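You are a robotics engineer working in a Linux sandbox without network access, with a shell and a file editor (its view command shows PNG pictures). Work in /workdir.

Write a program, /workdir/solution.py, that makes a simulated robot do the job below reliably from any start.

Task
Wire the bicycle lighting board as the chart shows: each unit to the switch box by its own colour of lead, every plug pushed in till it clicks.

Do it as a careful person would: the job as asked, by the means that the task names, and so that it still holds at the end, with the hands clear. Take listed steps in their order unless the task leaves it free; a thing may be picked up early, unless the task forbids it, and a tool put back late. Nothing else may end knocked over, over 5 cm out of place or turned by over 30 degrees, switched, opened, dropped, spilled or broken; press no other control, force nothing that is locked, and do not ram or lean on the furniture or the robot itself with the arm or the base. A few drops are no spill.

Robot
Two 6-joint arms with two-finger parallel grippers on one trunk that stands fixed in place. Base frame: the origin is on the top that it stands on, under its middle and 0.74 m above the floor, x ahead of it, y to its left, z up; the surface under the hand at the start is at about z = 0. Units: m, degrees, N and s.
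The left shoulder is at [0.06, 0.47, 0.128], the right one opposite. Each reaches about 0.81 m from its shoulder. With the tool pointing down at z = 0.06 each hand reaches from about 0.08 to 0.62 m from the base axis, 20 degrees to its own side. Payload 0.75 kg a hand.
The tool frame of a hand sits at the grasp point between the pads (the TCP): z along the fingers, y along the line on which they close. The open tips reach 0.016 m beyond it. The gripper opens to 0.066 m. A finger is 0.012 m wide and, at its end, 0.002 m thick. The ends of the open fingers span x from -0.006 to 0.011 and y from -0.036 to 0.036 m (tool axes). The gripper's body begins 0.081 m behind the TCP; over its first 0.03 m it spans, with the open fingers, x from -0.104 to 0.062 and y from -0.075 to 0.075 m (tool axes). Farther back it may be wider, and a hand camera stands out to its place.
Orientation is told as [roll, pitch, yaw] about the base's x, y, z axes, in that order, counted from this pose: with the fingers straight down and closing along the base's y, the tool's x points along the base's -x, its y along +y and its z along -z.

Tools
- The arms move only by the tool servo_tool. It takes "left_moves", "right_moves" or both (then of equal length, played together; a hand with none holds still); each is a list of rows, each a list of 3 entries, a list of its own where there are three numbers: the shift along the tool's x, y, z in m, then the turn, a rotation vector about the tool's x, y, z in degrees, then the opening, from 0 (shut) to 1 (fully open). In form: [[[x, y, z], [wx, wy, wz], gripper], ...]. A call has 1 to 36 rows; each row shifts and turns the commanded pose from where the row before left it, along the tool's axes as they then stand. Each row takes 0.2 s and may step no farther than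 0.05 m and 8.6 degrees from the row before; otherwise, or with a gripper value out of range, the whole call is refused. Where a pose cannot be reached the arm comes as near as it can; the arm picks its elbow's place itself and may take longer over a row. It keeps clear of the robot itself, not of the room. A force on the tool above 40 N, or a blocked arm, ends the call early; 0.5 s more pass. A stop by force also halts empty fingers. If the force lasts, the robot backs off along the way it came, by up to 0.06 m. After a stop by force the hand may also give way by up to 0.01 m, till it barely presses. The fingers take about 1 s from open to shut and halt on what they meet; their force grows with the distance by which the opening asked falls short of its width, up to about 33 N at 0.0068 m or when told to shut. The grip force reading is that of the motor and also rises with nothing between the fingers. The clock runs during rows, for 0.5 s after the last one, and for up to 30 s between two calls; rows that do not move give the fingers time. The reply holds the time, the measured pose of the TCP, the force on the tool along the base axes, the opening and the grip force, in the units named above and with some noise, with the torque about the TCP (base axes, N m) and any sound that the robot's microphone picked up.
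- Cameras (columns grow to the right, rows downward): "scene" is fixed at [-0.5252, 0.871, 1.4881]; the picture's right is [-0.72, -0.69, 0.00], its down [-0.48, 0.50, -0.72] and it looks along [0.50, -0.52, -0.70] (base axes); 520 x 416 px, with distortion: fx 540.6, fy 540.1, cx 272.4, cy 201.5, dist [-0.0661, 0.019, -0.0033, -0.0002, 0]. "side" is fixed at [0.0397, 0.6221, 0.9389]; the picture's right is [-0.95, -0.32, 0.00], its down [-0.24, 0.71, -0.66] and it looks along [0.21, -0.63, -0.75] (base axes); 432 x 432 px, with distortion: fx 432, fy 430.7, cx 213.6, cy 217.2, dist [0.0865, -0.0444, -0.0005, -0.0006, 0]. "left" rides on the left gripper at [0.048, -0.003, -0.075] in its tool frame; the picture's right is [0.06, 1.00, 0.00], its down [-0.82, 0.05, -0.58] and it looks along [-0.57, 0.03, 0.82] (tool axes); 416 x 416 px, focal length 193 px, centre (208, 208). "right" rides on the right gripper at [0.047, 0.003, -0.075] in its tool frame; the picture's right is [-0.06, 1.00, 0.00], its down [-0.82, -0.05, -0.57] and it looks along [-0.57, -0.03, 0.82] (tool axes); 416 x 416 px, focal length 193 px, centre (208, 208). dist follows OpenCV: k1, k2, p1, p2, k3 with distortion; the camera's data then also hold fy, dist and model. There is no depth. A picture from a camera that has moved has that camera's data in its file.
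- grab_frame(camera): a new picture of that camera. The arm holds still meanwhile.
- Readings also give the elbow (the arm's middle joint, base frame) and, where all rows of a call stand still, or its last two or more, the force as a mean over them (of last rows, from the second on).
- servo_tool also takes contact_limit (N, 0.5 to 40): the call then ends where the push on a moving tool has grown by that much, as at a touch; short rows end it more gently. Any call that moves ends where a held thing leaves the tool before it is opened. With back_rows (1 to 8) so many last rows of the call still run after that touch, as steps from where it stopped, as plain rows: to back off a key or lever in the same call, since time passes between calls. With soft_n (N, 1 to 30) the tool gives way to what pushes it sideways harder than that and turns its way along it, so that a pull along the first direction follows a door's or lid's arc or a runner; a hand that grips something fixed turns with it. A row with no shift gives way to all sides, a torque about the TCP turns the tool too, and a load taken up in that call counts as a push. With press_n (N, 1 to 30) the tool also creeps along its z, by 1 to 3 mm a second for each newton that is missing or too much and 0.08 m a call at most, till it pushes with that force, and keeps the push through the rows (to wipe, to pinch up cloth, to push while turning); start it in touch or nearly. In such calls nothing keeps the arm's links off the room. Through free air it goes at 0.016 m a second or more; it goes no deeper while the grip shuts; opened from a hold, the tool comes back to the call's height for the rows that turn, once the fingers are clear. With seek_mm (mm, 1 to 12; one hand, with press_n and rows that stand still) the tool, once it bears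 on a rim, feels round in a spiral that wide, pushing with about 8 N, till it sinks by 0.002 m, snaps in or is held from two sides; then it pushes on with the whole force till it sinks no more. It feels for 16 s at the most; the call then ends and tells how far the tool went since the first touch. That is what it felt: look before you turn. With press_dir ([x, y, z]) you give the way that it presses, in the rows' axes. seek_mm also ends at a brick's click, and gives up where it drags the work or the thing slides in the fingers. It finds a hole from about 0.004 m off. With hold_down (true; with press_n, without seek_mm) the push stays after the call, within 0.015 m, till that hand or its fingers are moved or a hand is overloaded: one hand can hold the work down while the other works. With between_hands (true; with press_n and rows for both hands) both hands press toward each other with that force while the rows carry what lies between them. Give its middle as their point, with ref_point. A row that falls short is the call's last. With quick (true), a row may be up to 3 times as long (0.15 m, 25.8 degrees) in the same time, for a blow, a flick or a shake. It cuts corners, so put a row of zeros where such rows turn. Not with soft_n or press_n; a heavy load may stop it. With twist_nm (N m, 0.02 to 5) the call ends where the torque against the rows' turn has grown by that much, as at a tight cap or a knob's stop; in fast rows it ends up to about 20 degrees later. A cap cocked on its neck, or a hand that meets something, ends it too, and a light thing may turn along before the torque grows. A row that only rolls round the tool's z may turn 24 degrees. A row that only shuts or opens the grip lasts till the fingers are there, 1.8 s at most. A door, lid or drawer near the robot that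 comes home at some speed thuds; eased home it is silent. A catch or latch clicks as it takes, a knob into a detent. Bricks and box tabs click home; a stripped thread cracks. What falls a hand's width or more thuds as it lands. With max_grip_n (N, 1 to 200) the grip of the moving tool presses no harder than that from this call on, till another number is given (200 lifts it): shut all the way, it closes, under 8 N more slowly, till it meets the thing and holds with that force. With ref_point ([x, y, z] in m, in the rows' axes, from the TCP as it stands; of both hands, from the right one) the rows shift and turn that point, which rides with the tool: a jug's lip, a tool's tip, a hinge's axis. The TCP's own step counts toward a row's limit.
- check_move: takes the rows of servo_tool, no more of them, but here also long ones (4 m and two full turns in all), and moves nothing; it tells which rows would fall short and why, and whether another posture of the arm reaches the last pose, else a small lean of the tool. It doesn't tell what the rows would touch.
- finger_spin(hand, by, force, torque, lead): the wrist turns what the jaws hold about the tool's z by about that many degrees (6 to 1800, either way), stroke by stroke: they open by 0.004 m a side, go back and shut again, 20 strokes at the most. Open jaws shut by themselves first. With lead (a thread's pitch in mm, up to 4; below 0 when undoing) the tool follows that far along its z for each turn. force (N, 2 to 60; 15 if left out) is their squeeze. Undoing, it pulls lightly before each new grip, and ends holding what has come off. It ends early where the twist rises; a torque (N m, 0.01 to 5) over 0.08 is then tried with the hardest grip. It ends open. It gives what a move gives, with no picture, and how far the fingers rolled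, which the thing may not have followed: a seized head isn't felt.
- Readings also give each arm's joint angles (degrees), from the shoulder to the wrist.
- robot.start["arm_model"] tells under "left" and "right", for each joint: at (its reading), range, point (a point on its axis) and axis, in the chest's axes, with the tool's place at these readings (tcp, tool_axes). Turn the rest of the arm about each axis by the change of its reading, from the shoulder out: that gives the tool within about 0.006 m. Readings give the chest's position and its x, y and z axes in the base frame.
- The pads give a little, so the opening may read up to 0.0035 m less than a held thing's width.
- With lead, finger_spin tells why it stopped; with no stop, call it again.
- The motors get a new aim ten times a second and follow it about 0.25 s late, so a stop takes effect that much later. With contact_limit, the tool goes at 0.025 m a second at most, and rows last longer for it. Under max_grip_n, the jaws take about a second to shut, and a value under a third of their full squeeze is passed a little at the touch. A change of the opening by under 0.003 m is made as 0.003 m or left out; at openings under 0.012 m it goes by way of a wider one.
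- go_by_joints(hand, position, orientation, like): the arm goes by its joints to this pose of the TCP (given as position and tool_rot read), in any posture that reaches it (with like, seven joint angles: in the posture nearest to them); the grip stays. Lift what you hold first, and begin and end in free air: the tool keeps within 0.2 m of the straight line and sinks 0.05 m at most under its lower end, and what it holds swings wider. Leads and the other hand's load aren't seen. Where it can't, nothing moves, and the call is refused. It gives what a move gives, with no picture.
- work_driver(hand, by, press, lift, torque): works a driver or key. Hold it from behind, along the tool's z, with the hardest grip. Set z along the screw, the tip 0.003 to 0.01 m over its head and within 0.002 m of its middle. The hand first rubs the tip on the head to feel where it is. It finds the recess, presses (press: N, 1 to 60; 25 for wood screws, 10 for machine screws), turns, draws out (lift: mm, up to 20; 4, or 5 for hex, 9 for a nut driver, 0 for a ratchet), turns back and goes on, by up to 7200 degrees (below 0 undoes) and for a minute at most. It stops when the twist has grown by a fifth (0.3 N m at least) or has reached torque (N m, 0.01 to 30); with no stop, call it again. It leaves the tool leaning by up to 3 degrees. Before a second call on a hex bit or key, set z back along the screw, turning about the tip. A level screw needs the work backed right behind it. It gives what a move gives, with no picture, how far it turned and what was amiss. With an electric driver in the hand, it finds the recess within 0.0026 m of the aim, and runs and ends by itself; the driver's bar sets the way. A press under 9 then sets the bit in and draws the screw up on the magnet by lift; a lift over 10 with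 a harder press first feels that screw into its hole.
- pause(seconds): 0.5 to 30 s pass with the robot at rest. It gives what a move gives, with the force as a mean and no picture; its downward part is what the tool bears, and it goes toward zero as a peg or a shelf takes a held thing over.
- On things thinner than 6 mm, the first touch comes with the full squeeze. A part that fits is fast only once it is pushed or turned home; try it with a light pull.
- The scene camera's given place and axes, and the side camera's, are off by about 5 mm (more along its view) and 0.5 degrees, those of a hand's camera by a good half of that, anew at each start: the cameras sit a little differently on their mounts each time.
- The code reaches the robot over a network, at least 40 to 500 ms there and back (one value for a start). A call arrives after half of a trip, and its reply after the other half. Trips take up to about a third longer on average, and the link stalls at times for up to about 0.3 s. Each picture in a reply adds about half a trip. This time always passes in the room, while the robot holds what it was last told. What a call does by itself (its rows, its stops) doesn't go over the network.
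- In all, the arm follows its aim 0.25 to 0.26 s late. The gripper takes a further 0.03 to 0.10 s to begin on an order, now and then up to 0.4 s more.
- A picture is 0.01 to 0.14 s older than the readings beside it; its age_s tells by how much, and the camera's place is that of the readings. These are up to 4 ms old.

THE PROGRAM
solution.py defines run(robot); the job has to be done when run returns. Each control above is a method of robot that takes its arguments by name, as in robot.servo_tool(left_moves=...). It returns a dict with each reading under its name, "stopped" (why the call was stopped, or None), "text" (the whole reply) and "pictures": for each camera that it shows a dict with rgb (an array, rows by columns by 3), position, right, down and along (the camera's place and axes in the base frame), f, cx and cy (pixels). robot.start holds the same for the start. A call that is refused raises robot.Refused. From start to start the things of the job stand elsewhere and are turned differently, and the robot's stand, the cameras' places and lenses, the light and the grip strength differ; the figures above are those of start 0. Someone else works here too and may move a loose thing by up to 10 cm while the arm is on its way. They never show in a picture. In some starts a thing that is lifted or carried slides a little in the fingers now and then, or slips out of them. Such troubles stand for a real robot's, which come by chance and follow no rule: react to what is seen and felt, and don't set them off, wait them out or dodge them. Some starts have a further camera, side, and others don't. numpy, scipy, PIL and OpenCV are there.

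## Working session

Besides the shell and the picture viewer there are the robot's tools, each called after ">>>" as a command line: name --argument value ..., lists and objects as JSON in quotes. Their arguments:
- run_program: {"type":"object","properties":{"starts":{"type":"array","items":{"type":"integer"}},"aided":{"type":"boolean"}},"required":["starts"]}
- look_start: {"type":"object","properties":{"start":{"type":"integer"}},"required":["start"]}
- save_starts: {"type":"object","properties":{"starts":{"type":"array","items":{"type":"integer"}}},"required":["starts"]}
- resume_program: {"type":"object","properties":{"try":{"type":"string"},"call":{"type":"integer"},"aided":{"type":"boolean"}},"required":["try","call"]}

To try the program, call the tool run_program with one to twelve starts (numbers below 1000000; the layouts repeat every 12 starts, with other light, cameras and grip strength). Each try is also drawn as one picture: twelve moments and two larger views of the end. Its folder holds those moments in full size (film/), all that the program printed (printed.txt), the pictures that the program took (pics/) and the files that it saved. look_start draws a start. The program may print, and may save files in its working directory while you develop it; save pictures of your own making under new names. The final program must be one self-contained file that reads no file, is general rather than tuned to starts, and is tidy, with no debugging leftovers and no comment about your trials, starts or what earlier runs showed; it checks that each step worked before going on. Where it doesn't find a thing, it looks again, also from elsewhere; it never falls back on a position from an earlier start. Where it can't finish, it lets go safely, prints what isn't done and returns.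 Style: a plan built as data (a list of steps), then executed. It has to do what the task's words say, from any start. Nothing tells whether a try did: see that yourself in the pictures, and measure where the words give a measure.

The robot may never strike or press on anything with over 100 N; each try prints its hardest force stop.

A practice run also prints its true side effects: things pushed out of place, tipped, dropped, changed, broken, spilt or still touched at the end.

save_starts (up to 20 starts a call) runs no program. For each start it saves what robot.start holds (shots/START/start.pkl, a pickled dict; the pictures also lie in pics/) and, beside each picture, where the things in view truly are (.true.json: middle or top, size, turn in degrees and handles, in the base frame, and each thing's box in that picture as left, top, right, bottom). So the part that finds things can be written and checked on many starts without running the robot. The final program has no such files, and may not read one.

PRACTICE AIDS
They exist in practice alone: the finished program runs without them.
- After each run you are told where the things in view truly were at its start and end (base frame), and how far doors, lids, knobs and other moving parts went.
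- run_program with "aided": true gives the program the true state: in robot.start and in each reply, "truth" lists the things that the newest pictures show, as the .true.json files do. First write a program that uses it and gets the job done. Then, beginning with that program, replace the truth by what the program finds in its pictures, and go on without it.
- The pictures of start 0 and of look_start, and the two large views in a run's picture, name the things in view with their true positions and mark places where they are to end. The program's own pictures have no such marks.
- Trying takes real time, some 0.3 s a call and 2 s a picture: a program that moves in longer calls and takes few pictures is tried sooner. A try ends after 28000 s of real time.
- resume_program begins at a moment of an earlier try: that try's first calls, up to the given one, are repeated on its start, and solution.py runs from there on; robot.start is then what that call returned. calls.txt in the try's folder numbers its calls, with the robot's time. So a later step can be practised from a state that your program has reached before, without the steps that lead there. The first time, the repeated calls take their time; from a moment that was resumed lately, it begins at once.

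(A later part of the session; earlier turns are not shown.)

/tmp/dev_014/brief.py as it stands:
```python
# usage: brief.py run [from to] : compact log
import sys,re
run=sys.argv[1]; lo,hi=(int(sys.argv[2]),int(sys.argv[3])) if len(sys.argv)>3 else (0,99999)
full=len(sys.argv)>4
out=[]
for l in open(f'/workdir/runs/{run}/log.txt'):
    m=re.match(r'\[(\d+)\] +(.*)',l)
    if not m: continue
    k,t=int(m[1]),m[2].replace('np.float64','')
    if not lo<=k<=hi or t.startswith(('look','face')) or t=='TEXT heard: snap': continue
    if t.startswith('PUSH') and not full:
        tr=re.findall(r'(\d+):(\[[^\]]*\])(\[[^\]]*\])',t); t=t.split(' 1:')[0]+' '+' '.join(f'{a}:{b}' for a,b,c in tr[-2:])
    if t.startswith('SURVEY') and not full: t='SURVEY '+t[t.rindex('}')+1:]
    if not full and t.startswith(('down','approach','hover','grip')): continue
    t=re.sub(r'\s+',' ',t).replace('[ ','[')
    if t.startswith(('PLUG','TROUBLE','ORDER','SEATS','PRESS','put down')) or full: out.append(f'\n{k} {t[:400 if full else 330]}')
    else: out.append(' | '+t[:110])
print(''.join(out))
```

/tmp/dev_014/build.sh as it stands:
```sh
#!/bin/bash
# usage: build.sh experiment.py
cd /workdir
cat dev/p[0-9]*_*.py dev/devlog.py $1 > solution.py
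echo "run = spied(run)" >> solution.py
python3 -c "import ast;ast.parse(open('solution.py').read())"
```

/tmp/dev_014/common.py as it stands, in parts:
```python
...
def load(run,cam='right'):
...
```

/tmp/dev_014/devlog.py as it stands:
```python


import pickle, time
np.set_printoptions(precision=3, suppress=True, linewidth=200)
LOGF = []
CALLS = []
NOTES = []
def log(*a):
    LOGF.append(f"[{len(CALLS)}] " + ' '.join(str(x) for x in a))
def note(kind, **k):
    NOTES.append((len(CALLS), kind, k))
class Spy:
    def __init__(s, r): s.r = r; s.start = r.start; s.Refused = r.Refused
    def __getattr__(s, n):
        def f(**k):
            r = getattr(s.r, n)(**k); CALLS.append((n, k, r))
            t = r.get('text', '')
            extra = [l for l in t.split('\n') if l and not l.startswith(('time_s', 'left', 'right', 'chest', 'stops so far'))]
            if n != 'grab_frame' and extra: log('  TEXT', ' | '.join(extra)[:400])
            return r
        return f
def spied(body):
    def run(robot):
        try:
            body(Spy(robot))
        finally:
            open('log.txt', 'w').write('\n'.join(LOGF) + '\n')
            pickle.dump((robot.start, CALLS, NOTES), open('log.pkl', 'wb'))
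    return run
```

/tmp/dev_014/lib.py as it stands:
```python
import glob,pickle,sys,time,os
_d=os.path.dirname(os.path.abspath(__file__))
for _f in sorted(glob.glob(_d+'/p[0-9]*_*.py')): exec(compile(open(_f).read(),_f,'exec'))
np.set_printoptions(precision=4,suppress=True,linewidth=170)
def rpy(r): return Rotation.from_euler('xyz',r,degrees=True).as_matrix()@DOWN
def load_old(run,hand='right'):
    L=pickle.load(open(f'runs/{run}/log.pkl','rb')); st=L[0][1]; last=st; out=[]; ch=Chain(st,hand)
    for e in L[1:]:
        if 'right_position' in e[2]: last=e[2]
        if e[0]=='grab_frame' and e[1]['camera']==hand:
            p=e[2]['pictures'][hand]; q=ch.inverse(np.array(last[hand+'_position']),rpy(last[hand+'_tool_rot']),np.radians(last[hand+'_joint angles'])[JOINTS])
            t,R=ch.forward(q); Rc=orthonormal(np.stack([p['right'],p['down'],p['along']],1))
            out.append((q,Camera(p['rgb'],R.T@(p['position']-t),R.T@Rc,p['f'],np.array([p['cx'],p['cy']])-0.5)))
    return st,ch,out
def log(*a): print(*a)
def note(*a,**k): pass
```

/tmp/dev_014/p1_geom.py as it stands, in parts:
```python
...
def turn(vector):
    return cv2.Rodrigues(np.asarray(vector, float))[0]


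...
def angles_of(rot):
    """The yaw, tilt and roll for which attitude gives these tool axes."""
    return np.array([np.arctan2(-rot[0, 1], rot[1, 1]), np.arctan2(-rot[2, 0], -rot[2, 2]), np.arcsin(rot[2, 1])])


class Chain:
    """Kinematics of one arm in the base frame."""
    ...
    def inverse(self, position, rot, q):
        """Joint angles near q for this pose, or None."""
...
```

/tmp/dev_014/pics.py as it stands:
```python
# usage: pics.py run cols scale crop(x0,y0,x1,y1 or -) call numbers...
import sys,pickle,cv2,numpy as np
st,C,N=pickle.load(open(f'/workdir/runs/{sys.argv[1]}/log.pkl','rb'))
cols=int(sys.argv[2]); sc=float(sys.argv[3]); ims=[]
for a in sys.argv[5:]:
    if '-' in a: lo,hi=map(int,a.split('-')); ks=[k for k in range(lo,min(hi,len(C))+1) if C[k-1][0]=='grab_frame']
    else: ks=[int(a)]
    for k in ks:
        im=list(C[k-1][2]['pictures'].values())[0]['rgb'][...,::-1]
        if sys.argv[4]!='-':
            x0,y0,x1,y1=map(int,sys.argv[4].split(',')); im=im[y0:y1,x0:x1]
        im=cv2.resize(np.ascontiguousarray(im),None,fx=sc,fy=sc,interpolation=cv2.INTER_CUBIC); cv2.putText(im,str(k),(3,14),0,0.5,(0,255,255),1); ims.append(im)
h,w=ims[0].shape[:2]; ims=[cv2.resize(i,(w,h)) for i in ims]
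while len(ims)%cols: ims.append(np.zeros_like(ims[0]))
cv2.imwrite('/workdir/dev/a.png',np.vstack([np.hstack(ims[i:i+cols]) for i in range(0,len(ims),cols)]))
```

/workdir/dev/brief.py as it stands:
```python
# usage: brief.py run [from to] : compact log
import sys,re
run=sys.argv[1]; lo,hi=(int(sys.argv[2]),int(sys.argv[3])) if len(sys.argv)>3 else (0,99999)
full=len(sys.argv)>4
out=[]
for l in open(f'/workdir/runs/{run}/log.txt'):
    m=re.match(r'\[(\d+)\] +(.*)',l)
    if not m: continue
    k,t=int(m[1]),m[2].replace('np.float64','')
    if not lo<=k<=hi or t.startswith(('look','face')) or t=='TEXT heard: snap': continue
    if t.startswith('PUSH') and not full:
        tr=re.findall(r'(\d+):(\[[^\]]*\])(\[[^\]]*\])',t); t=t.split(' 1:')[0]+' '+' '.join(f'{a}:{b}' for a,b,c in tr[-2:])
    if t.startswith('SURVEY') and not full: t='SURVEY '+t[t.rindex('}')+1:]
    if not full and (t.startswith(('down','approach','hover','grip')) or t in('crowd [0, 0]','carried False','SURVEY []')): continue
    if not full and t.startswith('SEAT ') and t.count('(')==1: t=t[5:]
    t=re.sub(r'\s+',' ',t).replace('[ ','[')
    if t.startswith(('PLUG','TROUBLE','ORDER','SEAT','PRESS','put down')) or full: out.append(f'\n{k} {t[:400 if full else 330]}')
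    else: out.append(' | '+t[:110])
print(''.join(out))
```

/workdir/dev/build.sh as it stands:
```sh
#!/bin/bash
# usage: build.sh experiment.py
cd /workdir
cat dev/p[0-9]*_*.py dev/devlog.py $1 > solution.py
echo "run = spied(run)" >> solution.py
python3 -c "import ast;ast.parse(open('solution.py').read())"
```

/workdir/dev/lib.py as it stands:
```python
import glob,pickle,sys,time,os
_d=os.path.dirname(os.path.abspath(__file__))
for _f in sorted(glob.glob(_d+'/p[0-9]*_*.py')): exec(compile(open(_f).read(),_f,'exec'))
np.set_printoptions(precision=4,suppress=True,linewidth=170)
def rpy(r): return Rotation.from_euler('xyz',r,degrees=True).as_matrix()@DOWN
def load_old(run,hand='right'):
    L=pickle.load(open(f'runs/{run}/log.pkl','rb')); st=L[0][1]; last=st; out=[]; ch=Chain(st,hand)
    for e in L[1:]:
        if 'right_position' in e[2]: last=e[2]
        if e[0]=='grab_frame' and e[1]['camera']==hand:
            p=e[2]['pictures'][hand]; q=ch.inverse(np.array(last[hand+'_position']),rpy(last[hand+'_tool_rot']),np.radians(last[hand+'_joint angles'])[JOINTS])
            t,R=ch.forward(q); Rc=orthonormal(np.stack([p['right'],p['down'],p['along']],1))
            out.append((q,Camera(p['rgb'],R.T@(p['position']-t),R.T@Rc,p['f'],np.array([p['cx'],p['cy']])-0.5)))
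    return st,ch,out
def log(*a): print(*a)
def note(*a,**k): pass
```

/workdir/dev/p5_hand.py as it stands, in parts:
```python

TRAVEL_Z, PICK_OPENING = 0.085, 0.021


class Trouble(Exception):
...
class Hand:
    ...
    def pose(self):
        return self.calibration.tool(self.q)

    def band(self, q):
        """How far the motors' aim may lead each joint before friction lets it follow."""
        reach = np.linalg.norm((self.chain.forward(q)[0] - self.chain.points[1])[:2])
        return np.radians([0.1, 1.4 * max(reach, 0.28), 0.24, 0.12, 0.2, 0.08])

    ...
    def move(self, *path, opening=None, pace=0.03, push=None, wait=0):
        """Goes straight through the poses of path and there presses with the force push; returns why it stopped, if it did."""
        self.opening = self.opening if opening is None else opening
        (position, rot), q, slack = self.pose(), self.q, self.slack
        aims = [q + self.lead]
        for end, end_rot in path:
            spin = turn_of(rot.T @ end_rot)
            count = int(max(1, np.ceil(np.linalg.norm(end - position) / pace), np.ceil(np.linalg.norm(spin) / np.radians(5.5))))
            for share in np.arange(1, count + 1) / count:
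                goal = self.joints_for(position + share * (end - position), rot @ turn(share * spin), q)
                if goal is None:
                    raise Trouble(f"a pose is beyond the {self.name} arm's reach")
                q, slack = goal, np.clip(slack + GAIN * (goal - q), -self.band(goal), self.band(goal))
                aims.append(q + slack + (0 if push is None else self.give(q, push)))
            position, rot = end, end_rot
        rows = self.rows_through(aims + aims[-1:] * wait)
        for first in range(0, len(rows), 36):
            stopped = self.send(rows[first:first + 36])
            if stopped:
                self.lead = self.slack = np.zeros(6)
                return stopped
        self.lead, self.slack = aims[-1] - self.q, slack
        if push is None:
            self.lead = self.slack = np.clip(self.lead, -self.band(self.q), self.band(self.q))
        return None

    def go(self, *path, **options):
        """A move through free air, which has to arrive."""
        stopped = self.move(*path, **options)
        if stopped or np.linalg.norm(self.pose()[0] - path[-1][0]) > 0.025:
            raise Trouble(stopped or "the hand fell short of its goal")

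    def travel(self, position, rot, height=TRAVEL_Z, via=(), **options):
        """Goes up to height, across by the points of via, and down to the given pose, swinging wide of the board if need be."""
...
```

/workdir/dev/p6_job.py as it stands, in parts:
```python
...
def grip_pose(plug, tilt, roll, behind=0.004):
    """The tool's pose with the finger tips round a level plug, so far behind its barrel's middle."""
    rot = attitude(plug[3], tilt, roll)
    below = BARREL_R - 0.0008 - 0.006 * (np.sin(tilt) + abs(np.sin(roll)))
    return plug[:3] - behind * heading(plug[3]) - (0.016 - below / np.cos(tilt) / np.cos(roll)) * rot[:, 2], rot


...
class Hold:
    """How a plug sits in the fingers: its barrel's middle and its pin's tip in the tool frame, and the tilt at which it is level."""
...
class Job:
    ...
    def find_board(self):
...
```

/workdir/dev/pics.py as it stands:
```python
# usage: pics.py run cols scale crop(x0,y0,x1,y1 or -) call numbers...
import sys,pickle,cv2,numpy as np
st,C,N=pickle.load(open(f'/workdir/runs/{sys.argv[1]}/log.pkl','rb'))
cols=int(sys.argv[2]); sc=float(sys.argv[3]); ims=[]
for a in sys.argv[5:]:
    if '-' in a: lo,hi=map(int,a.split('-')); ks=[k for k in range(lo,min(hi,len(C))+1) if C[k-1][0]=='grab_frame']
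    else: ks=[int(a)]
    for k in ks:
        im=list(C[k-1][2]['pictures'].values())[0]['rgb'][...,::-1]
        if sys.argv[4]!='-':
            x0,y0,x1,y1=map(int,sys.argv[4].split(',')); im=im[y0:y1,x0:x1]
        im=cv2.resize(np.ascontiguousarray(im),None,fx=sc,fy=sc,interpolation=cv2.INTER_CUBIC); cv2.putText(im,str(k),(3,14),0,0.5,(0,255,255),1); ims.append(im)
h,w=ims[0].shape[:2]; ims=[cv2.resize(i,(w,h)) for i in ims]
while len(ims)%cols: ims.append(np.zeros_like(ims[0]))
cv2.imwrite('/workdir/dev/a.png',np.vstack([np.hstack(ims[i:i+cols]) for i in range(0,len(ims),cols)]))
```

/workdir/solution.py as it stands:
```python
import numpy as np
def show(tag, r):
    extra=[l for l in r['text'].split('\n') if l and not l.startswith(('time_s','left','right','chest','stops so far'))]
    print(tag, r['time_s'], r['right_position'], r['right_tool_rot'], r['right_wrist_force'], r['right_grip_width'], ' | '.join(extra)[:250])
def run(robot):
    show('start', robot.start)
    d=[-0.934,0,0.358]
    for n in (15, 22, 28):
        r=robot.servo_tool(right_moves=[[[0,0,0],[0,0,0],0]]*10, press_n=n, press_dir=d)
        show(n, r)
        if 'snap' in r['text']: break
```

View /workdir/dev/a.png

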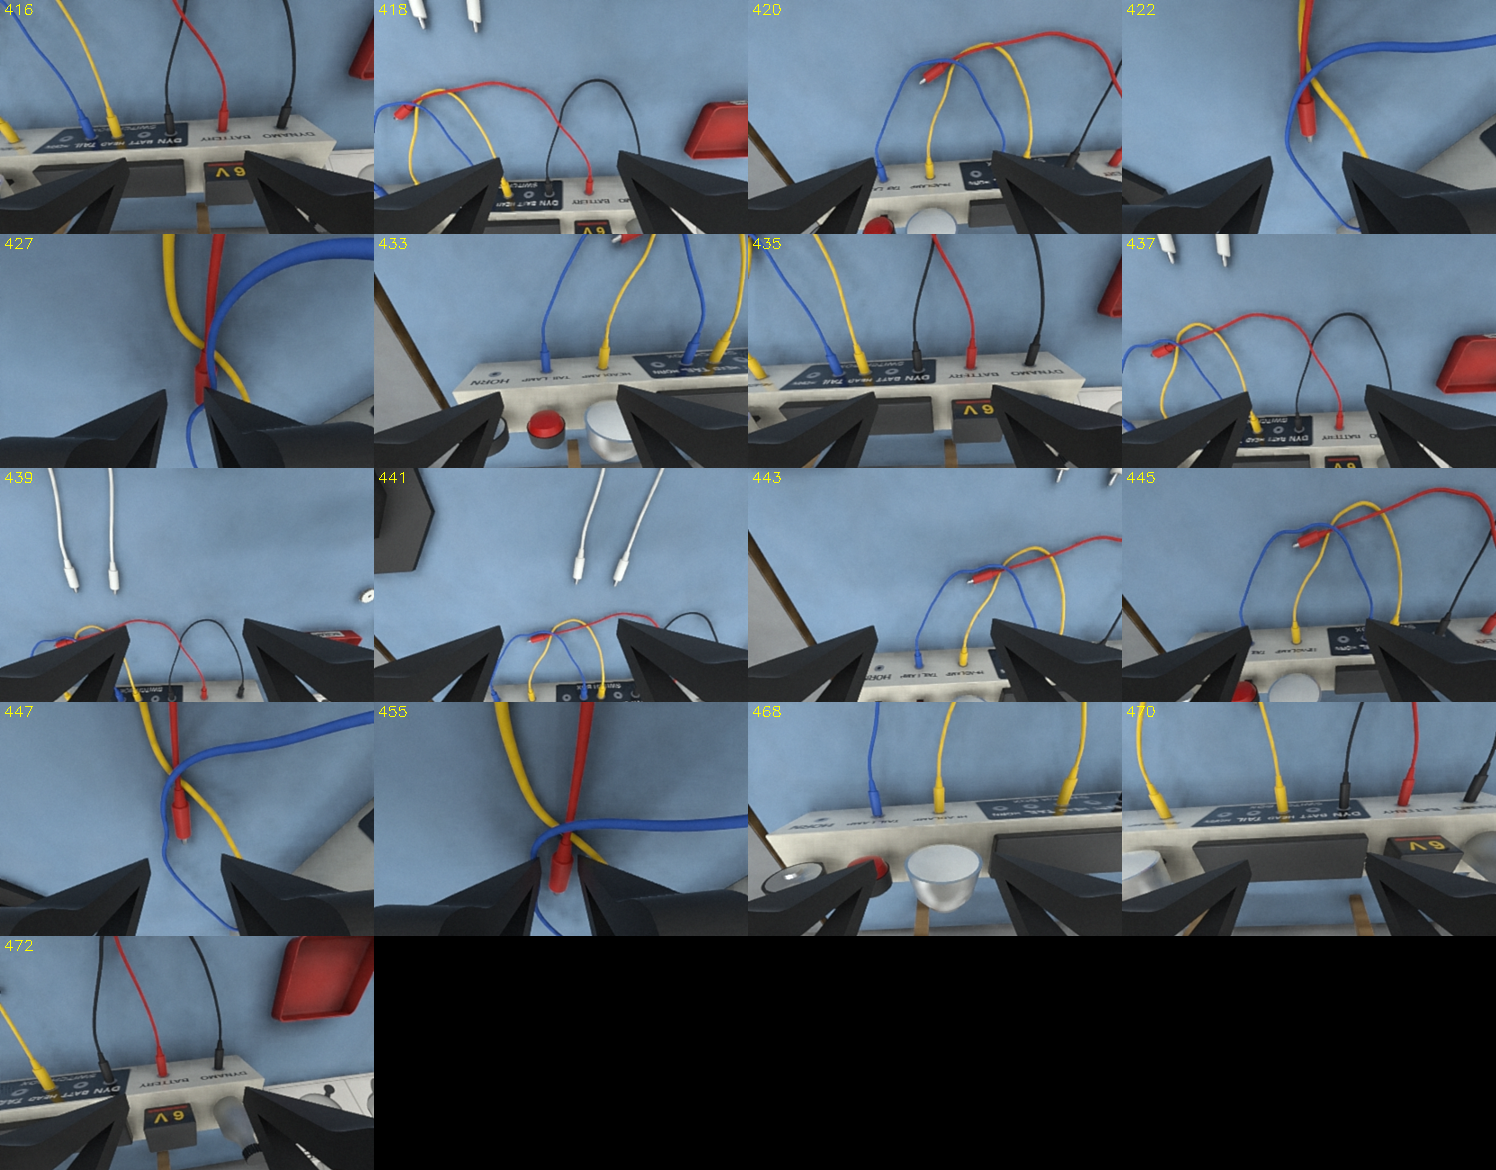

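```bash
cd /workdir; cat > dev/t22.py <<'E'
from mosaic import *
import re
def leads(run):
    st,C,N=pickle.load(open(f'/workdir/runs/{run}/log.pkl','rb'))
    ch=Chain(st,'right'); P,R=np.array(st['right_position']),rpy(st['right_tool_rot']); out={}
    for k,(n,a,r) in enumerate(C,1):
        if n!='servo_tool': continue
        for sh,w,g in a['right_moves']:
            P=P+R@np.array(sh); R=R@turn(np.radians(w))
        p,rot=np.array(r['right_position']),rpy(r['right_tool_rot']); q=np.radians(r['right_joint angles'])[JOINTS]
        qa=ch.inverse(P,R,q); qm=ch.inverse(p,rot,q)
        out[k]=(np.degrees(qm),np.degrees(qa-qm),p,np.linalg.norm((p-ch.points[1])[:2]))
        if r['stopped']: P,R=p,rot
    return out
if __name__=='__main__':
  for run in sys.argv[1:]:
    L=leads(run); print(run); n=0
    for l in open(f'/workdir/runs/{run}/log.txt'):
        m=re.match(r'\[(\d+)\] approach ([A-Z ]+) (.*)',l)
        if m and n<7:
            k=int(m[1]); n+=1
            print(f"{m[2]:10} nom {1.4*max(L[k][3],.28):.2f}",' | '.join(f"dq {L[j][0][1]-L[j-1][0][1] if j-1 in L else 9:5.2f} ld {L[j][1][1]:5.2f} z {L[j][2][2]*1e3:.1f}" for j in range(k-3,k+1)),m[3])
E
python3 dev/t22.py 015_start24 015_start23 015_start26 014_start18; python3 - <<'E'
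import pickle
st,C,N=pickle.load(open('/workdir/runs/015_start24/log.pkl','rb'))
print([t for t in C[143][2]['truth'] if t['name']=='red plug'])
E
```

```text
015_start24
BATT       nom 0.67 dq  9.00 ld  0.05 z 59.3 | dq  0.02 ld -0.30 z 63.5 | dq -0.01 ld  0.35 z 63.8 | dq  0.84 ld  0.34 z 60.8 [-3.1  1.1 -1.3]
BATTERY    nom 0.78 dq  9.00 ld  0.36 z 59.6 | dq  1.04 ld -0.08 z 60.0 | dq -0.02 ld -0.67 z 61.9 | dq -0.00 ld -0.26 z 65.3 [-0.1  0.2  2.6]
BATTERY    nom 0.78 dq  9.00 ld  0.57 z 64.8 | dq  0.63 ld  0.59 z 66.3 | dq  0.42 ld  0.59 z 65.4 | dq  0.30 ld  0.60 z 64.9 [-3.3 -0.  -0.3]
BATTERY    nom 0.78 dq  9.00 ld  0.52 z 68.5 | dq  1.15 ld  0.44 z 66.4 | dq  0.40 ld  0.44 z 67.0 | dq  0.20 ld  0.54 z 67.9 [-4.9  0.3  1. ]
BATTERY    nom 0.78 dq  9.00 ld  0.50 z 66.1 | dq  0.12 ld  0.52 z 68.0 | dq  0.67 ld  0.70 z 66.0 | dq  0.07 ld  0.50 z 65.8 [-7.2  0.1 -1.3]
BATTERY    nom 0.78 dq  9.00 ld  0.69 z 66.6 | dq  0.56 ld  0.73 z 65.8 | dq  0.44 ld  0.73 z 67.8 | dq  0.36 ld  0.68 z 68.5 [-6.4  0.1  1.3]
BATTERY    nom 0.78 dq  9.00 ld  0.84 z 63.4 | dq  0.74 ld  0.69 z 63.7 | dq  0.63 ld  0.46 z 63.3 | dq  0.09 ld  0.09 z 63.0 [-2.3  0.1 -0.1]
015_start23
DYNAMO     nom 0.86 dq  9.00 ld -0.08 z 55.9 | dq  1.01 ld -0.36 z 58.8 | dq  0.62 ld -0.47 z 59.3 | dq -0.00 ld -0.57 z 59.6 [-3.2  0.4  0.7]
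DYN        nom 0.70 dq  9.00 ld  0.67 z 60.0 | dq  1.19 ld  0.38 z 59.6 | dq  0.10 ld  0.53 z 59.2 | dq  0.30 ld  0.66 z 59.3 [-2.2 -0.4 -0. ]
BATT       nom 0.66 dq  9.00 ld  0.65 z 57.2 | dq  0.49 ld  0.68 z 60.2 | dq  0.25 ld  0.63 z 61.3 | dq  0.33 ld  0.61 z 60.3 [-3.6 -0.1 -1. ]
BATTERY    nom 0.78 dq  9.00 ld  0.35 z 52.2 | dq  0.40 ld  0.15 z 56.0 | dq  0.27 ld  0.17 z 59.4 | dq  0.38 ld  0.24 z 58.2 [ 0.5 -0.1 -1.6]
HEAD       nom 0.63 dq  9.00 ld  0.53 z 62.4 | dq  0.51 ld  0.57 z 61.9 | dq  0.45 ld  0.49 z 62.5 | dq  0.17 ld  0.44 z 63.4 [-1.8  0.7  0.4]
HEADLAMP   nom 0.51 dq  9.00 ld  0.75 z 58.9 | dq  1.14 ld  0.58 z 59.6 | dq  0.68 ld  0.45 z 59.7 | dq  0.22 ld  0.50 z 58.8 [-1.8 -0.8 -0.8]
TAIL       nom 0.59 dq  9.00 ld  0.63 z 59.4 | dq  1.14 ld  0.56 z 59.3 | dq  0.40 ld  0.59 z 59.1 | dq  0.47 ld  0.44 z 58.9 [-3.6  0.1 -0.8]
015_start26
DYNAMO     nom 0.86 dq  9.00 ld -0.15 z 57.2 | dq  0.79 ld -0.24 z 57.5 | dq  0.45 ld -0.55 z 59.5 | dq  0.09 ld -0.77 z 59.5 [-5.7  0.9  1.1]
DYN        nom 0.70 dq  9.00 ld  0.19 z 57.0 | dq  1.01 ld  0.08 z 57.5 | dq  0.37 ld  0.09 z 57.6 | dq  0.27 ld  0.11 z 56.4 [-3.5  0.4 -0.8]
BATT       nom 0.66 dq  9.00 ld  0.10 z 59.3 | dq  0.49 ld  0.18 z 59.9 | dq  0.31 ld  0.26 z 59.0 | dq  0.59 ld -0.04 z 58.7 [-4.2 -0.2 -1. ]
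BATTERY    nom 0.77 dq  9.00 ld  0.24 z 54.9 | dq  0.42 ld  0.18 z 56.1 | dq  0.56 ld -0.08 z 58.0 | dq  0.08 ld -0.64 z 58.1 [-3.  -0.1 -2. ]
HORN UNIT  nom 0.45 dq  9.00 ld  1.69 z 54.6 | dq  1.06 ld  1.69 z 56.2 | dq  1.02 ld  1.38 z 56.5 | dq  0.06 ld  1.41 z 58.5 [-2.8 -1.5  0.9]
HORN       nom 0.56 dq  9.00 ld  0.65 z 56.5 | dq  0.59 ld  0.75 z 56.7 | dq  0.45 ld  0.69 z 56.9 | dq  0.04 ld  0.72 z 57.2 [-5.3  0.2  0.3]
HEAD       nom 0.62 dq  9.00 ld  0.55 z 52.6 | dq -0.01 ld -0.00 z 58.5 | dq  0.05 ld  0.63 z 58.5 | dq  0.97 ld  0.76 z 53.2 [-6.6  0.  -4. ]
014_start18
DYNAMO     nom 0.86 dq  9.00 ld  0.07 z 54.8 | dq  1.15 ld -0.29 z 52.3 | dq -0.16 ld -1.24 z 50.7 | dq  0.18 ld -0.81 z 51.0 [-3.4 -2.  -4.3]
DYN        nom 0.70 dq  9.00 ld  0.29 z 59.9 | dq  0.88 ld  0.30 z 57.3 | dq  0.53 ld  0.15 z 58.0 | dq  0.27 ld  0.18 z 56.9 [-4.5  0.6 -1.3]
BATTERY    nom 0.78 dq  9.00 ld -0.00 z 53.7 | dq  0.00 ld -1.08 z 59.2 | dq  0.02 ld -1.26 z 59.4 | dq -0.02 ld -1.04 z 61.9 [-0.6  1.3  1.5]
BATT       nom 0.66 dq  9.00 ld  0.17 z 57.0 | dq  0.61 ld  0.14 z 58.5 | dq  0.33 ld  0.21 z 59.2 | dq  0.47 ld  0.04 z 58.9 [-5.3  0.9 -0.5]
HEAD       nom 0.63 dq  9.00 ld  0.15 z 55.2 | dq  0.63 ld  0.12 z 55.7 | dq  0.01 ld  0.21 z 57.0 | dq  0.54 ld  0.28 z 55.1 [-1.7 -1.2 -2.4]
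HEADLAMP   nom 0.51 dq  9.00 ld  0.14 z 56.9 | dq  0.64 ld  0.32 z 57.0 | dq  0.88 ld  0.14 z 56.2 | dq  0.48 ld  0.07 z 56.6 [-2.8  0.5 -0.3]
TAIL LAMP  nom 0.47 dq  9.00 ld  0.28 z 51.7 | dq  1.18 ld  0.15 z 57.1 | dq  0.88 ld -0.08 z 57.0 | dq  0.21 ld -0.03 z 56.2 [-3.8 -0.2 -0.1]
[{'name': 'red plug', 'centre': [0.4, -0.119, 0.045], 'size': [0.012, 0.012, 0.046], 'yaw': 90.0, 'tilt': 89, 'foot_top_z': [0.039, 0.052]}, {'name': 'red plug', 'centre': [0.3, -0.018, 0.07], 'size': [0.012, 0.012, 0.046], 'yaw': 88.0, 'tilt': 87, 'foot_top_z': [0.061, 0.078]}]
```

```bash
cd /workdir; cat > dev/t23.py <<'E'
from mosaic import *
import re
rows=[]
for run in sys.argv[1:]:
    st,C,N=pickle.load(open(f'/workdir/runs/{run}/log.pkl','rb'))
    IH={int(m[1]):(float(m[2].split()[0]),float(m[3]),float(m[4])) for m in (re.match(r'\[(\d+)\] in hand \[([^\]]*)\] (\S+) (\S+)',l) for l in open(f'/workdir/runs/{run}/log.txt')) if m}
    for n,kind,k in N:
        if kind!='held': continue
        pos,rot=k['pose']; h=k['hold']; c=pos+rot@h['centre']
        if c[2]<0.05: continue
        T=[t for t in C[n-1][2]['truth'] if t['name']==h['colour']+' plug' and t['centre'][2]>0.055]
        if len(T)!=1: continue
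        t=T[0]; pitch=np.degrees(np.arcsin((rot@h['level'][0])[2]))
        rows.append((int(run[-2:]),n,*IH[n],pitch,t['centre'][2]*1e3-c[2]*1e3,90-t.get('tilt',90),(t['centre'][0]-0.4215+0.0085-c[0])*1e3,t['yaw']-90-np.degrees(angles_of(rot)[0]),h['centre'][2]*1e3))
A=np.array(rows); np.set_printoptions(precision=1,threshold=9999)
print('start call ahead rise score handpitch dz truetilt dx dyaw cz'); print(A[np.argsort(A[:,3])])
E
python3 dev/t23.py 014_start12 014_start14 014_start18 015_start23 015_start24 015_start26 | sed 's/  */ /g'
```

```text
start call ahead rise score handpitch dz truetilt dx dyaw cz
[[ 12. 918. -0.1 -11.1 0.3 0.8 2.6 13. -2.5 -2.7 15.2]
 [ 23. 253. -3.1 -5.5 0.4 0.5 -1.3 0. -1.4 0.9 14.5]
 [ 24. 144. -0.3 -5.5 0.4 0.5 0.7 3. -1.4 -1.7 14.9]
 [ 14. 538. 1.1 -5.4 0.5 -0. 0.3 0. -0.9 0.4 15.6]
 [ 23. 163. -0.2 -5.4 0.2 0.2 -0.5 0. 0.1 -0.9 14.3]
 [ 23. 466. -0.6 -4.9 0.5 0.1 -0.4 0. -0. 1.3 14.9]
 [ 24. 453. 4.1 -4.9 0.2 0.3 6.3 21. 1.2 -118.9 18.6]
 [ 18. 225. 3.1 -4.8 0.3 0.1 1.8 10. 1.1 -2.6 15.9]
 [ 14. 140. 2.1 -4.7 0.2 0.1 0.1 -1. 1.4 0.3 14.9]
 [ 26. 214. 0.6 -4.5 0.4 0.3 0. 0. 0.7 -0.2 17.2]
 [ 23. 428. 1.8 -4.4 0.4 -0.4 0.2 0. 1.3 1. 15.8]
 [ 26. 138. 1.2 -4.4 0.2 0.2 -0.1 0. 0.7 0.5 14.9]
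 [ 12. 395. -0.3 -4.3 0.3 0.3 -0.8 0. 0.3 0.4 16.1]
 [ 14. 576. 3. -4.1 0.5 -0.1 0.8 0. 1.5 0.8 15.3]
 [ 12. 315. 0.5 -4.1 0.3 0.3 -0.2 -1. -0.1 1.2 15.1]
 [ 12. 351. 0.6 -3.9 0.2 0. -0.2 0. 0.3 0.2 14.9]
 [ 18. 80. 0.3 -3.9 0.3 0.1 -0.2 0. 1.6 0.9 13.7]
 [ 14. 183. 1.4 -3.9 0.4 0.1 -0.7 0. 1.6 0.1 17.5]
 [ 24. 761. 0.5 -3.9 0.5 -0.2 0.3 0. 0.4 0.8 15.2]
 [ 12. 184. 0.3 -3.8 0.4 0. 0.4 0. 0.6 0.1 15.3]
 [ 23. 102. 0.8 -3.8 0.3 -0.4 -1.2 0. 1.3 1. 15.1]
 [ 26. 102. 2. -3.6 0.3 0. -0.6 0. 1.5 0. 14.5]
 [ 12. 884. -0.4 -3.6 0.4 0.3 -0.3 0. 0.7 0.3 15. ]
 [ 18. 545. -1.5 -3.6 0.4 0. -0.6 0. -0.9 0. 13.9]
 [ 26. 480. 2.2 -3.3 0.4 -0.3 0.6 0. 2.2 0.2 14.7]
 [ 14. 102. 2.2 -3. 0.3 -0.1 -0.2 -1. 0.4 0.2 15.2]
 [ 18. 508. 1.2 -3. 0.4 -0.1 0. 0. 1.3 -0.1 14.6]
 [ 26. 436. 0.8 -2.7 0.4 -0. 0.5 0. 0.7 -179.8 14.3]
 [ 12. 242. 3.3 -2.7 0.3 0.3 1.2 6. -0.2 2.4 15. ]
 [ 14. 281. 3.6 -2.5 0.4 0.5 0.8 1. 1.8 -0.1 15.6]
 [ 24. 716. -0.4 -2.5 0.4 0.4 0.8 0. -1.4 -0.8 14.8]
 [ 24. 799. 1.6 -2.4 0.5 0. 0.6 -1. 2.3 -1. 14.8]
 [ 18. 118. 1.3 -2.3 0.2 0.2 -0.7 0. 2. -0.9 14.1]
 [ 24. 508. 5. -2.3 0.2 0.1 6. 20. 2.7 -161.9 18.9]
 [ 23. 385. -0.9 -2.2 0.4 0.2 -1.4 -1. 0.3 0.1 16.8]
 [ 26. 519. 3.4 -1.9 0.5 -0. 0.5 -2. 2.4 -0.9 14.4]
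 [ 12. 1021. 0.2 -1.5 0.3 -0.6 0.2 1. -1. 0.8 15.4]
 [ 26. 348. 2.9 -1.4 0.4 0.4 0.6 -1. 2.4 0.3 14.3]
 [ 26. 181. 2.3 -1.3 0.4 0.2 -0.2 0. 1.2 -0. 17.6]
 [ 26. 315. 1. -1.2 0.3 0.3 -0.1 0. -0.2 -0.2 14.2]
 [ 12. 140. -1.6 -1.2 0.3 0.3 -0.4 0. -1.8 0.2 15. ]
 [ 18. 588. -0.4 -1.2 0.3 -0.7 -0.3 1. -0.5 0. 14. ]
 [ 18. 625. -1.3 -1. 0.4 0.1 -0.1 0. -0.4 -0.1 13.5]
 [ 18. 675. -0. -0.8 0.4 0.2 -0.4 0. -0. 0.1 17.4]
 [ 14. 435. 1.5 -0.7 0.4 -0.4 0.4 0. 0.6 1. 15.1]
 [ 14. 359. 0.2 -0.6 0.3 -0. 0. 0. -0.7 0.1 14.9]
 [ 24. 101. 0.3 -0.6 0.4 0.3 0.1 0. 0.2 -1.2 16.4]
 [ 14. 495. 2.5 -0.6 0.4 0. 0.7 -1. 1.1 -0.1 15.3]
 [ 23. 208. 2.5 -0.5 0.4 0.1 -0.4 -1. 1.8 1. 16.8]
 [ 24. 678. 0.2 -0.3 0.4 0.1 0.5 0. -1. -0. 15.2]
 [ 18. 428. -0.8 -0.3 0.4 0.1 -0.4 0. -0.5 0.3 13.9]
 [ 23. 548. 0.4 -0.2 0.3 -0.1 -0.3 -1. 0.1 -0.6 15.2]
 [ 18. 164. -1.7 -0.2 0.3 0.3 -0.4 0. 1.1 0.7 16.8]
 [ 23. 507. 0.3 0.1 0.4 -0.6 0.5 0. -0.3 -0. 15.2]
 [ 24. 333. 2.1 0.2 0.2 0.4 5.4 22. 0.2 -39.7 18.5]
 [ 12. 101. 0. 0.3 0.4 0. -0.3 0. -0.8 -0.8 15.3]
 [ 23. 352. 0. 0.7 0.4 0. -0.2 0. 0. -0.1 19.3]
 [ 14. 394. 1.4 0.8 0.4 0.1 0.6 -1. 0.4 0.9 14.7]
 [ 18. 463. 0.4 0.8 0.3 0.1 -0.7 0. 1.4 -0.3 14. ]
 [ 12. 838. 0.6 1.4 0.4 -0.3 0.4 -1. -0.2 1. 14.9]
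 [ 12. 1058. -0.7 3.2 0.4 -0.2 0.8 -1. -1.9 0.1 15.5]
 [ 26. 392. 4.1 5.1 0.4 -0.5 0.7 1. 2. 0.6 14.6]
 [ 24. 277. 1.2 11. 0.2 0.6 5.5 20. 2.3 -23.2 17. ]
 [ 24. 597. 0.4 11.1 0.4 0. 1.8 -5. 0.6 -178.9 15. ]]
```

```bash
cd /workdir; python3 - <<'E'
import pickle,glob,numpy as np
for r in ['014_start12','014_start14','014_start18','015_start23','015_start24','015_start26']:
    st,C,N=pickle.load(open(f'/workdir/runs/{r}/log.pkl','rb'))
    print(r,np.median([c[2]['right_grasp_force'] for c in C if c[0]=='servo_tool' and 0.009<c[2]['right_grip_width']<0.012]))
E
python3 dev/brief.py 015_start24 826 845 full | cut -c1-200;  python3 dev/brief.py 015_start24 358 392 full | cut -c1-200;python3 dev/pics.py 015_start24 4 0.9 0,0,416,240 262-275 362-366 374 826-842 898-902 910
```

```text
014_start12 32.9
014_start14 33.0
014_start18 29.0
015_start23 33.0
015_start24 24.0
015_start26 33.0

826 SURVEY {'black': [(-195, 30, -38), (-40, 169, -10)], 'white': [(-229, 25, 13), (-233, -35, 6)]} []
826 PLUG black DYNAMO
828 crowd [0, 0]
828 crowd [0, 0]
830 hover black [-40. 170.] -10 [-1.2 0.1] 0 0.56
833 TEXT heard: pop
837 down [-5.7 4. 2.6] [-14.1 -17.1 22.3] aside [0. 0. 0.] [-10. 20. 20.]
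839 grip 0.0107 [-5.8 -0. 16.1] 20.0
841 in hand [-0.3 -1.4] -0.9 0.24 0.0107
842 carried False
842 TROUBLE a plug was pulled out
842 put down black [-125. 215.] 0

358 SEAT BATTERY [(-3.0, 0.0), (8.5, 0.0), (-1.0, 0.0)]
358 TROUBLE no plug is in BATTERY
372 SURVEY {'black': [(-46, 175, -16)], 'red': [(-36, 117, 43)], 'yellow': [(-109, -100, -8), (-116, -163, -12)], 'blue': [(-135, 236, 0), (-128, 173, -1)], 'white': [(-139, -35, 15), (-225, 25, 22)]}
372 ORDER ['red', 'yellow', 'blue', 'black', 'white']
372 PLUG red BATTERY
374 TROUBLE a red plug is no longer where it was
388 SURVEY {'black': [(-46, 175, -15)], 'red': [(-36, 117, 43)], 'yellow': [(-109, -100, -8), (-117, -163, -13)], 'blue': [(-135, 236, 0), (-128, 173, -1)], 'white': [(-139, -34, 14), (-225, 25, 23)]}
388 ORDER ['red', 'yellow', 'blue', 'black', 'white']
388 PLUG red BATTERY
390 TROUBLE a red plug is no longer where it was
```

View /workdir/dev/a.png

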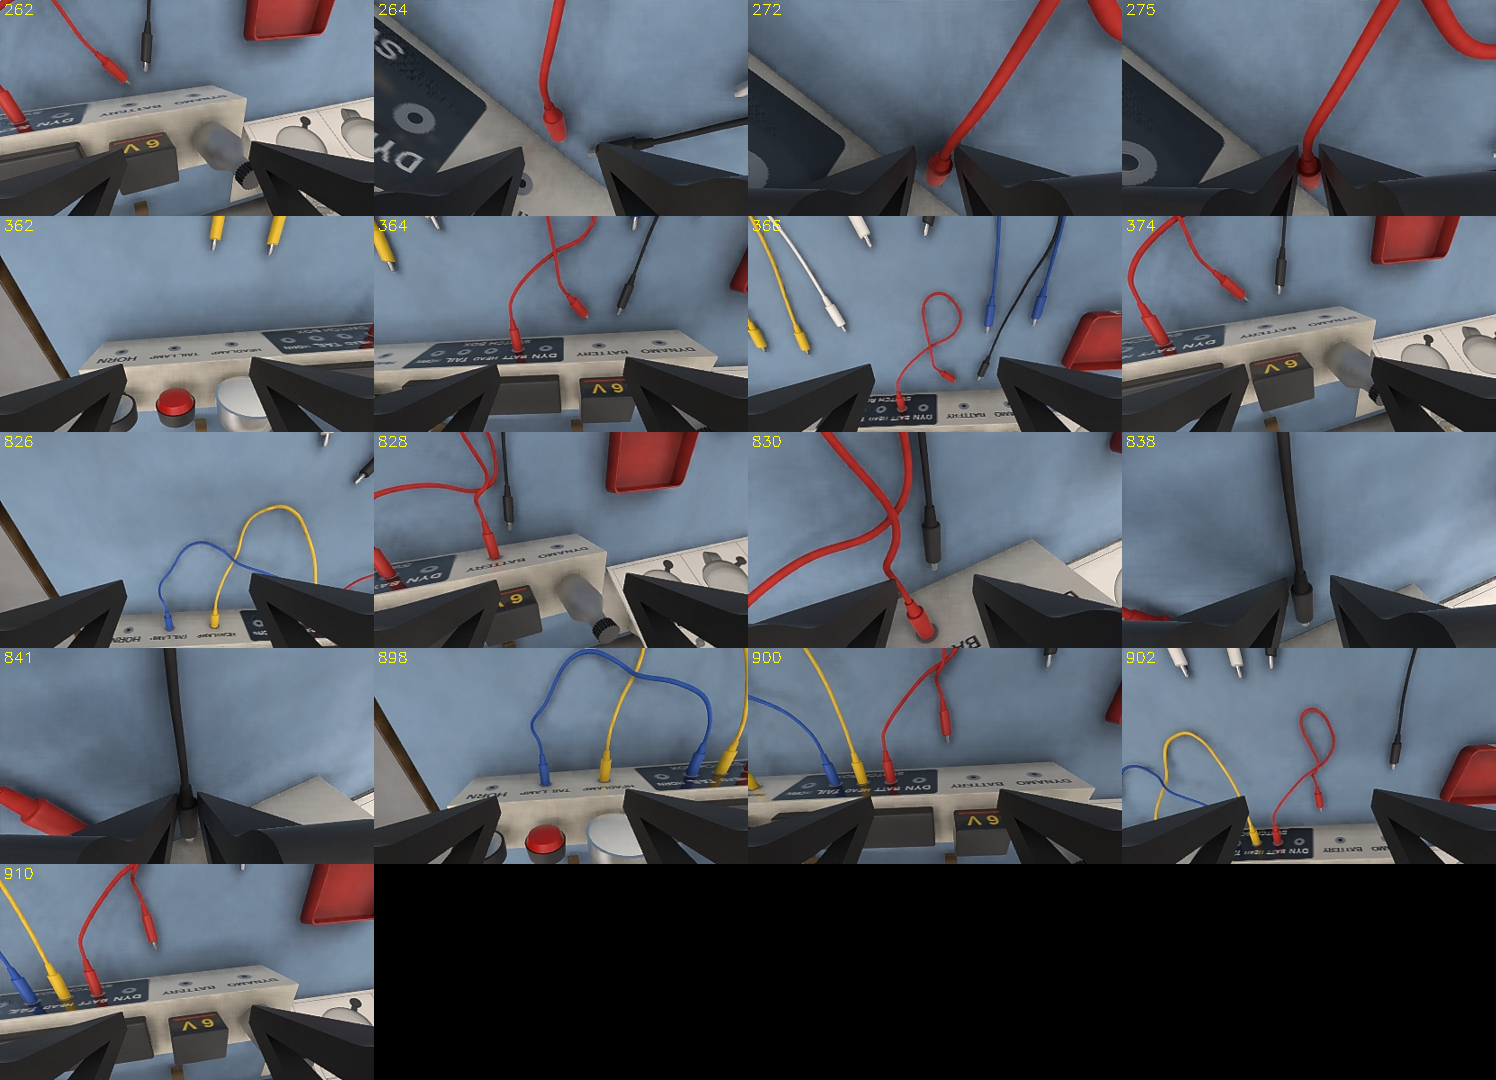

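```bash
cd /workdir; python3 - <<'E'
p='dev/p5_hand.py'; s=open(p).read()
s=s.replace('''        (position, rot), q, slack = self.pose(), self.q, self.slack
''','''        (position, rot), q, slack, before = self.pose(), self.q, self.slack, self.q
''')
s=s.replace('''            self.lead = self.slack = np.clip(self.lead, -self.band(self.q), self.band(self.q))
''','''            band = self.band(self.q)
            sliding = ((self.q - before) * np.sign(slack) > SLIDE) & (abs(self.q - q) < 0.7 * abs(self.q - before) + ((self.q - q) * slack > 0))
            self.lead = self.slack = np.where(sliding & RULE[0], np.sign(slack) * band, np.clip(self.lead, -band, band))
''')
s=s.replace("TRAVEL_Z, PICK_OPENING = 0.085, 0.021\n","TRAVEL_Z, PICK_OPENING = 0.085, 0.021\nSLIDE, RULE = np.radians(0.08), [True]\n")
open(p,'w').write(s)
E
cat > dev/e20.py <<'E'
def run(robot):
    job = Job(robot); job.find_board(); hand = job.hand
    plug = np.array([-0.1, 0, BARREL_R, 0, 0])
    job.hold = Hold('red', plug, *grip_pose(plug, TILTS[0], 0))
    for rule in (False, True):
        RULE[0] = rule; out = []
        for name in ['DYNAMO', 'TAIL', 'BATTERY', 'HORN UNIT', 'DYN', 'HEADLAMP', 'BATT']:
            place, miss = job.aim(name)
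            position, rot = place(-0.09)
            hand.travel(position + 0.025 * UP, rot, opening=0.011)
            tr = []
            hand.go(place(-0.03), place(-0.016), pace=0.012, wait=1); tr.append(miss() + 0.016 * AHEAD)
            for depth in (-0.010, -0.006, -0.003, 0.0):
                hand.go(place(depth), pace=0.003, wait=1); tr.append(miss() - depth * AHEAD)
            hand.go(place(-0.04))
            tr = np.array(tr) * 1e3; out.append(tr)
            log(rule, name, 'x', tr[:, 0].round(1), 'y', tr[:, 1].round(1), 'z', tr[:, 2].round(1))
        print(rule, 'rms', np.sqrt((np.array(out) ** 2).mean(0)).T.round(1).tolist())
E
dev/build.sh dev/e20.py
```

```text
(no output)
```

>>> run_program --starts '[24,18,26]'

```text
start 24: the program ran to its end; ended at 200 s after 115 calls; force stops 0; side effects: none; picture: runs/017_start24/film.png
truly, at the start (base frame, m): blue lead middle [0.184, 0.035, 0.004]; blue plug middle [0.279, 0.079, 0.006], turned 98.0 degrees; blue plug middle [0.286, 0.015, 0.006], turned 98.0 degrees; black lead middle [0.263, 0.034, 0.003]; black plug middle [0.367, 0.021, 0.006], turned 65.0 degrees; black plug middle [0.34, -0.037, 0.006], turned 65.0 degrees; white lead middle [0.237, -0.114, 0.003]; white plug middle [0.338, -0.141, 0.006], turned 57.0 degrees; white plug middle [0.303, -0.195, 0.006], turned 57.0 degrees; yellow lead middle [0.202, -0.274, 0.003]; yellow plug middle [0.305, -0.254, 0.006], turned 83.0 degrees; yellow plug middle [0.297, -0.318, 0.006], turned 83.0 degrees; red lead middle [0.261, -0.452, 0.003]; red plug middle [0.359, -0.419, 0.006], turned 91.0 degrees; red plug middle [0.36, -0.483, 0.006], turned 91.0 degrees; bell leaflet middle [0.572, 0.37, 0.133],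 turned -90.0 degrees
truly, at the end (base frame, m): blue lead middle [0.184, 0.035, 0.004]; blue plug middle [0.279, 0.079, 0.006], turned 98.0 degrees; blue plug middle [0.286, 0.015, 0.006], turned 98.0 degrees; black lead middle [0.263, 0.034, 0.003]; black plug middle [0.367, 0.021, 0.006], turned 65.0 degrees; black plug middle [0.34, -0.037, 0.006], turned 65.0 degrees; white lead middle [0.237, -0.114, 0.003]; white plug middle [0.338, -0.141, 0.006], turned 57.0 degrees; white plug middle [0.303, -0.195, 0.006], turned 57.0 degrees; yellow lead middle [0.202, -0.274, 0.003]; yellow plug middle [0.305, -0.254, 0.006], turned 83.0 degrees; yellow plug middle [0.297, -0.318, 0.006], turned 83.0 degrees; red lead middle [0.261, -0.452, 0.003]; red plug middle [0.359, -0.419, 0.006], turned 91.0 degrees; red plug middle [0.36, -0.483, 0.006], turned 91.0 degrees; bell leaflet middle [0.572, 0.37, 0.133], turned -90.0 degrees
False rms [[1.7, 1.2, 0.6, 1.1, 1.0], [1.4, 0.8, 0.8, 0.8, 0.9], [4.2, 2.0, 1.1, 2.1, 2.4]]
True rms [[1.6, 0.9, 0.9, 0.8, 0.8], [1.4, 0.8, 0.7, 1.1, 0.7], [1.9, 1.0, 0.7, 1.1, 0.9]]

start 18: the program ran to its end; ended at 185 s after 115 calls; force stops 0; side effects: none; picture: runs/017_start18/film.png
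truly, at the start (base frame, m): blue lead middle [0.215, 0.1, 0.003]; blue plug middle [0.319, 0.093, 0.006], turned 68.0 degrees; blue plug middle [0.295, 0.033, 0.006], turned 68.0 degrees; black lead middle [0.217, -0.078, 0.003]; black plug middle [0.315, -0.043, 0.006], turned 92.0 degrees; black plug middle [0.317, -0.107, 0.006], turned 92.0 degrees; white lead middle [0.234, -0.181, 0.003]; white plug middle [0.335, -0.155, 0.006], turned 86.0 degrees; white plug middle [0.331, -0.219, 0.006], turned 86.0 degrees; yellow lead middle [0.213, -0.263, 0.003]; yellow plug middle [0.317, -0.263, 0.006], turned 72.0 degrees; yellow plug middle [0.297, -0.324, 0.006], turned 72.0 degrees; red lead middle [0.275, -0.422, 0.003]; red plug middle [0.375, -0.394, 0.006], turned 88.0 degrees; red plug middle [0.373, -0.458, 0.006], turned 88.0 degrees; bell leaflet middle [0.572, 0.37, 0.133], turned -90.0 degrees
truly, at the end (base frame, m): blue lead middle [0.215, 0.1, 0.003]; blue plug middle [0.319, 0.093, 0.006], turned 68.0 degrees; blue plug middle [0.295, 0.033, 0.006], turned 68.0 degrees; black lead middle [0.217, -0.078, 0.003]; black plug middle [0.315, -0.043, 0.006], turned 92.0 degrees; black plug middle [0.317, -0.107, 0.006], turned 92.0 degrees; white lead middle [0.234, -0.181, 0.003]; white plug middle [0.335, -0.155, 0.006], turned 86.0 degrees; white plug middle [0.331, -0.219, 0.006], turned 86.0 degrees; yellow lead middle [0.213, -0.263, 0.003]; yellow plug middle [0.317, -0.263, 0.006], turned 72.0 degrees; yellow plug middle [0.297, -0.324, 0.006], turned 72.0 degrees; red lead middle [0.275, -0.422, 0.003]; red plug middle [0.375, -0.394, 0.006], turned 88.0 degrees; red plug middle [0.373, -0.458, 0.006], turned 88.0 degrees; bell leaflet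 middle [0.572, 0.37, 0.133], turned -90.0 degrees
False rms [[1.6, 0.7, 0.4, 1.0, 1.0], [1.3, 1.8, 0.5, 0.8, 0.8], [5.6, 4.2, 1.3, 1.5, 1.9]]
True rms [[1.9, 0.9, 0.5, 0.8, 0.5], [1.5, 1.1, 0.8, 0.7, 0.7], [1.9, 0.6, 0.5, 0.7, 0.5]]

start 26: the program ran to its end; ended at 200 s after 115 calls; force stops 0; side effects: none; picture: runs/017_start26/film.png
truly, at the start (base frame, m): blue lead middle [0.218, 0.015, 0.003]; blue plug middle [0.311, 0.061, 0.006], turned 98.0 degrees; blue plug middle [0.32, -0.002, 0.006], turned 98.0 degrees; black lead middle [0.195, -0.099, 0.003]; black plug middle [0.287, -0.048, 0.006], turned 101.0 degrees; black plug middle [0.299, -0.111, 0.006], turned 101.0 degrees; white lead middle [0.237, -0.214, 0.003]; white plug middle [0.332, -0.17, 0.006], turned 97.0 degrees; white plug middle [0.34, -0.233, 0.006], turned 97.0 degrees; yellow lead middle [0.179, -0.318, 0.003]; yellow plug middle [0.265, -0.259, 0.006], turned 107.0 degrees; yellow plug middle [0.284, -0.321, 0.006], turned 106.0 degrees; red lead middle [0.257, -0.331, 0.004]; red plug middle [0.35, -0.283, 0.006], turned 100.0 degrees; red plug middle [0.361, -0.347, 0.006], turned 100.0 degrees; bell leaflet middle [0.572, 0.37, 0.133], turned -90.0 degrees
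truly, at the end (base frame, m): blue lead middle [0.218, 0.015, 0.003]; blue plug middle [0.311, 0.061, 0.006], turned 98.0 degrees; blue plug middle [0.32, -0.002, 0.006], turned 98.0 degrees; black lead middle [0.195, -0.099, 0.003]; black plug middle [0.287, -0.048, 0.006], turned 101.0 degrees; black plug middle [0.299, -0.111, 0.006], turned 101.0 degrees; white lead middle [0.237, -0.214, 0.003]; white plug middle [0.332, -0.17, 0.006], turned 97.0 degrees; white plug middle [0.34, -0.233, 0.006], turned 97.0 degrees; yellow lead middle [0.179, -0.318, 0.003]; yellow plug middle [0.265, -0.259, 0.006], turned 107.0 degrees; yellow plug middle [0.284, -0.321, 0.006], turned 106.0 degrees; red lead middle [0.257, -0.331, 0.004]; red plug middle [0.35, -0.283, 0.006], turned 100.0 degrees; red plug middle [0.361, -0.347, 0.006], turned 100.0 degrees; bell leaflet middle [0.572, 0.37, 0.133], turned -90.0 degrees
False rms [[2.2, 0.9, 0.5, 0.8, 1.0], [1.8, 1.0, 1.2, 0.5, 0.6], [5.1, 2.0, 1.1, 1.9, 2.9]]
True rms [[1.7, 1.1, 0.8, 0.7, 0.5], [1.5, 0.8, 0.5, 1.0, 0.7], [1.8, 0.4, 0.8, 0.9, 0.5]]
```

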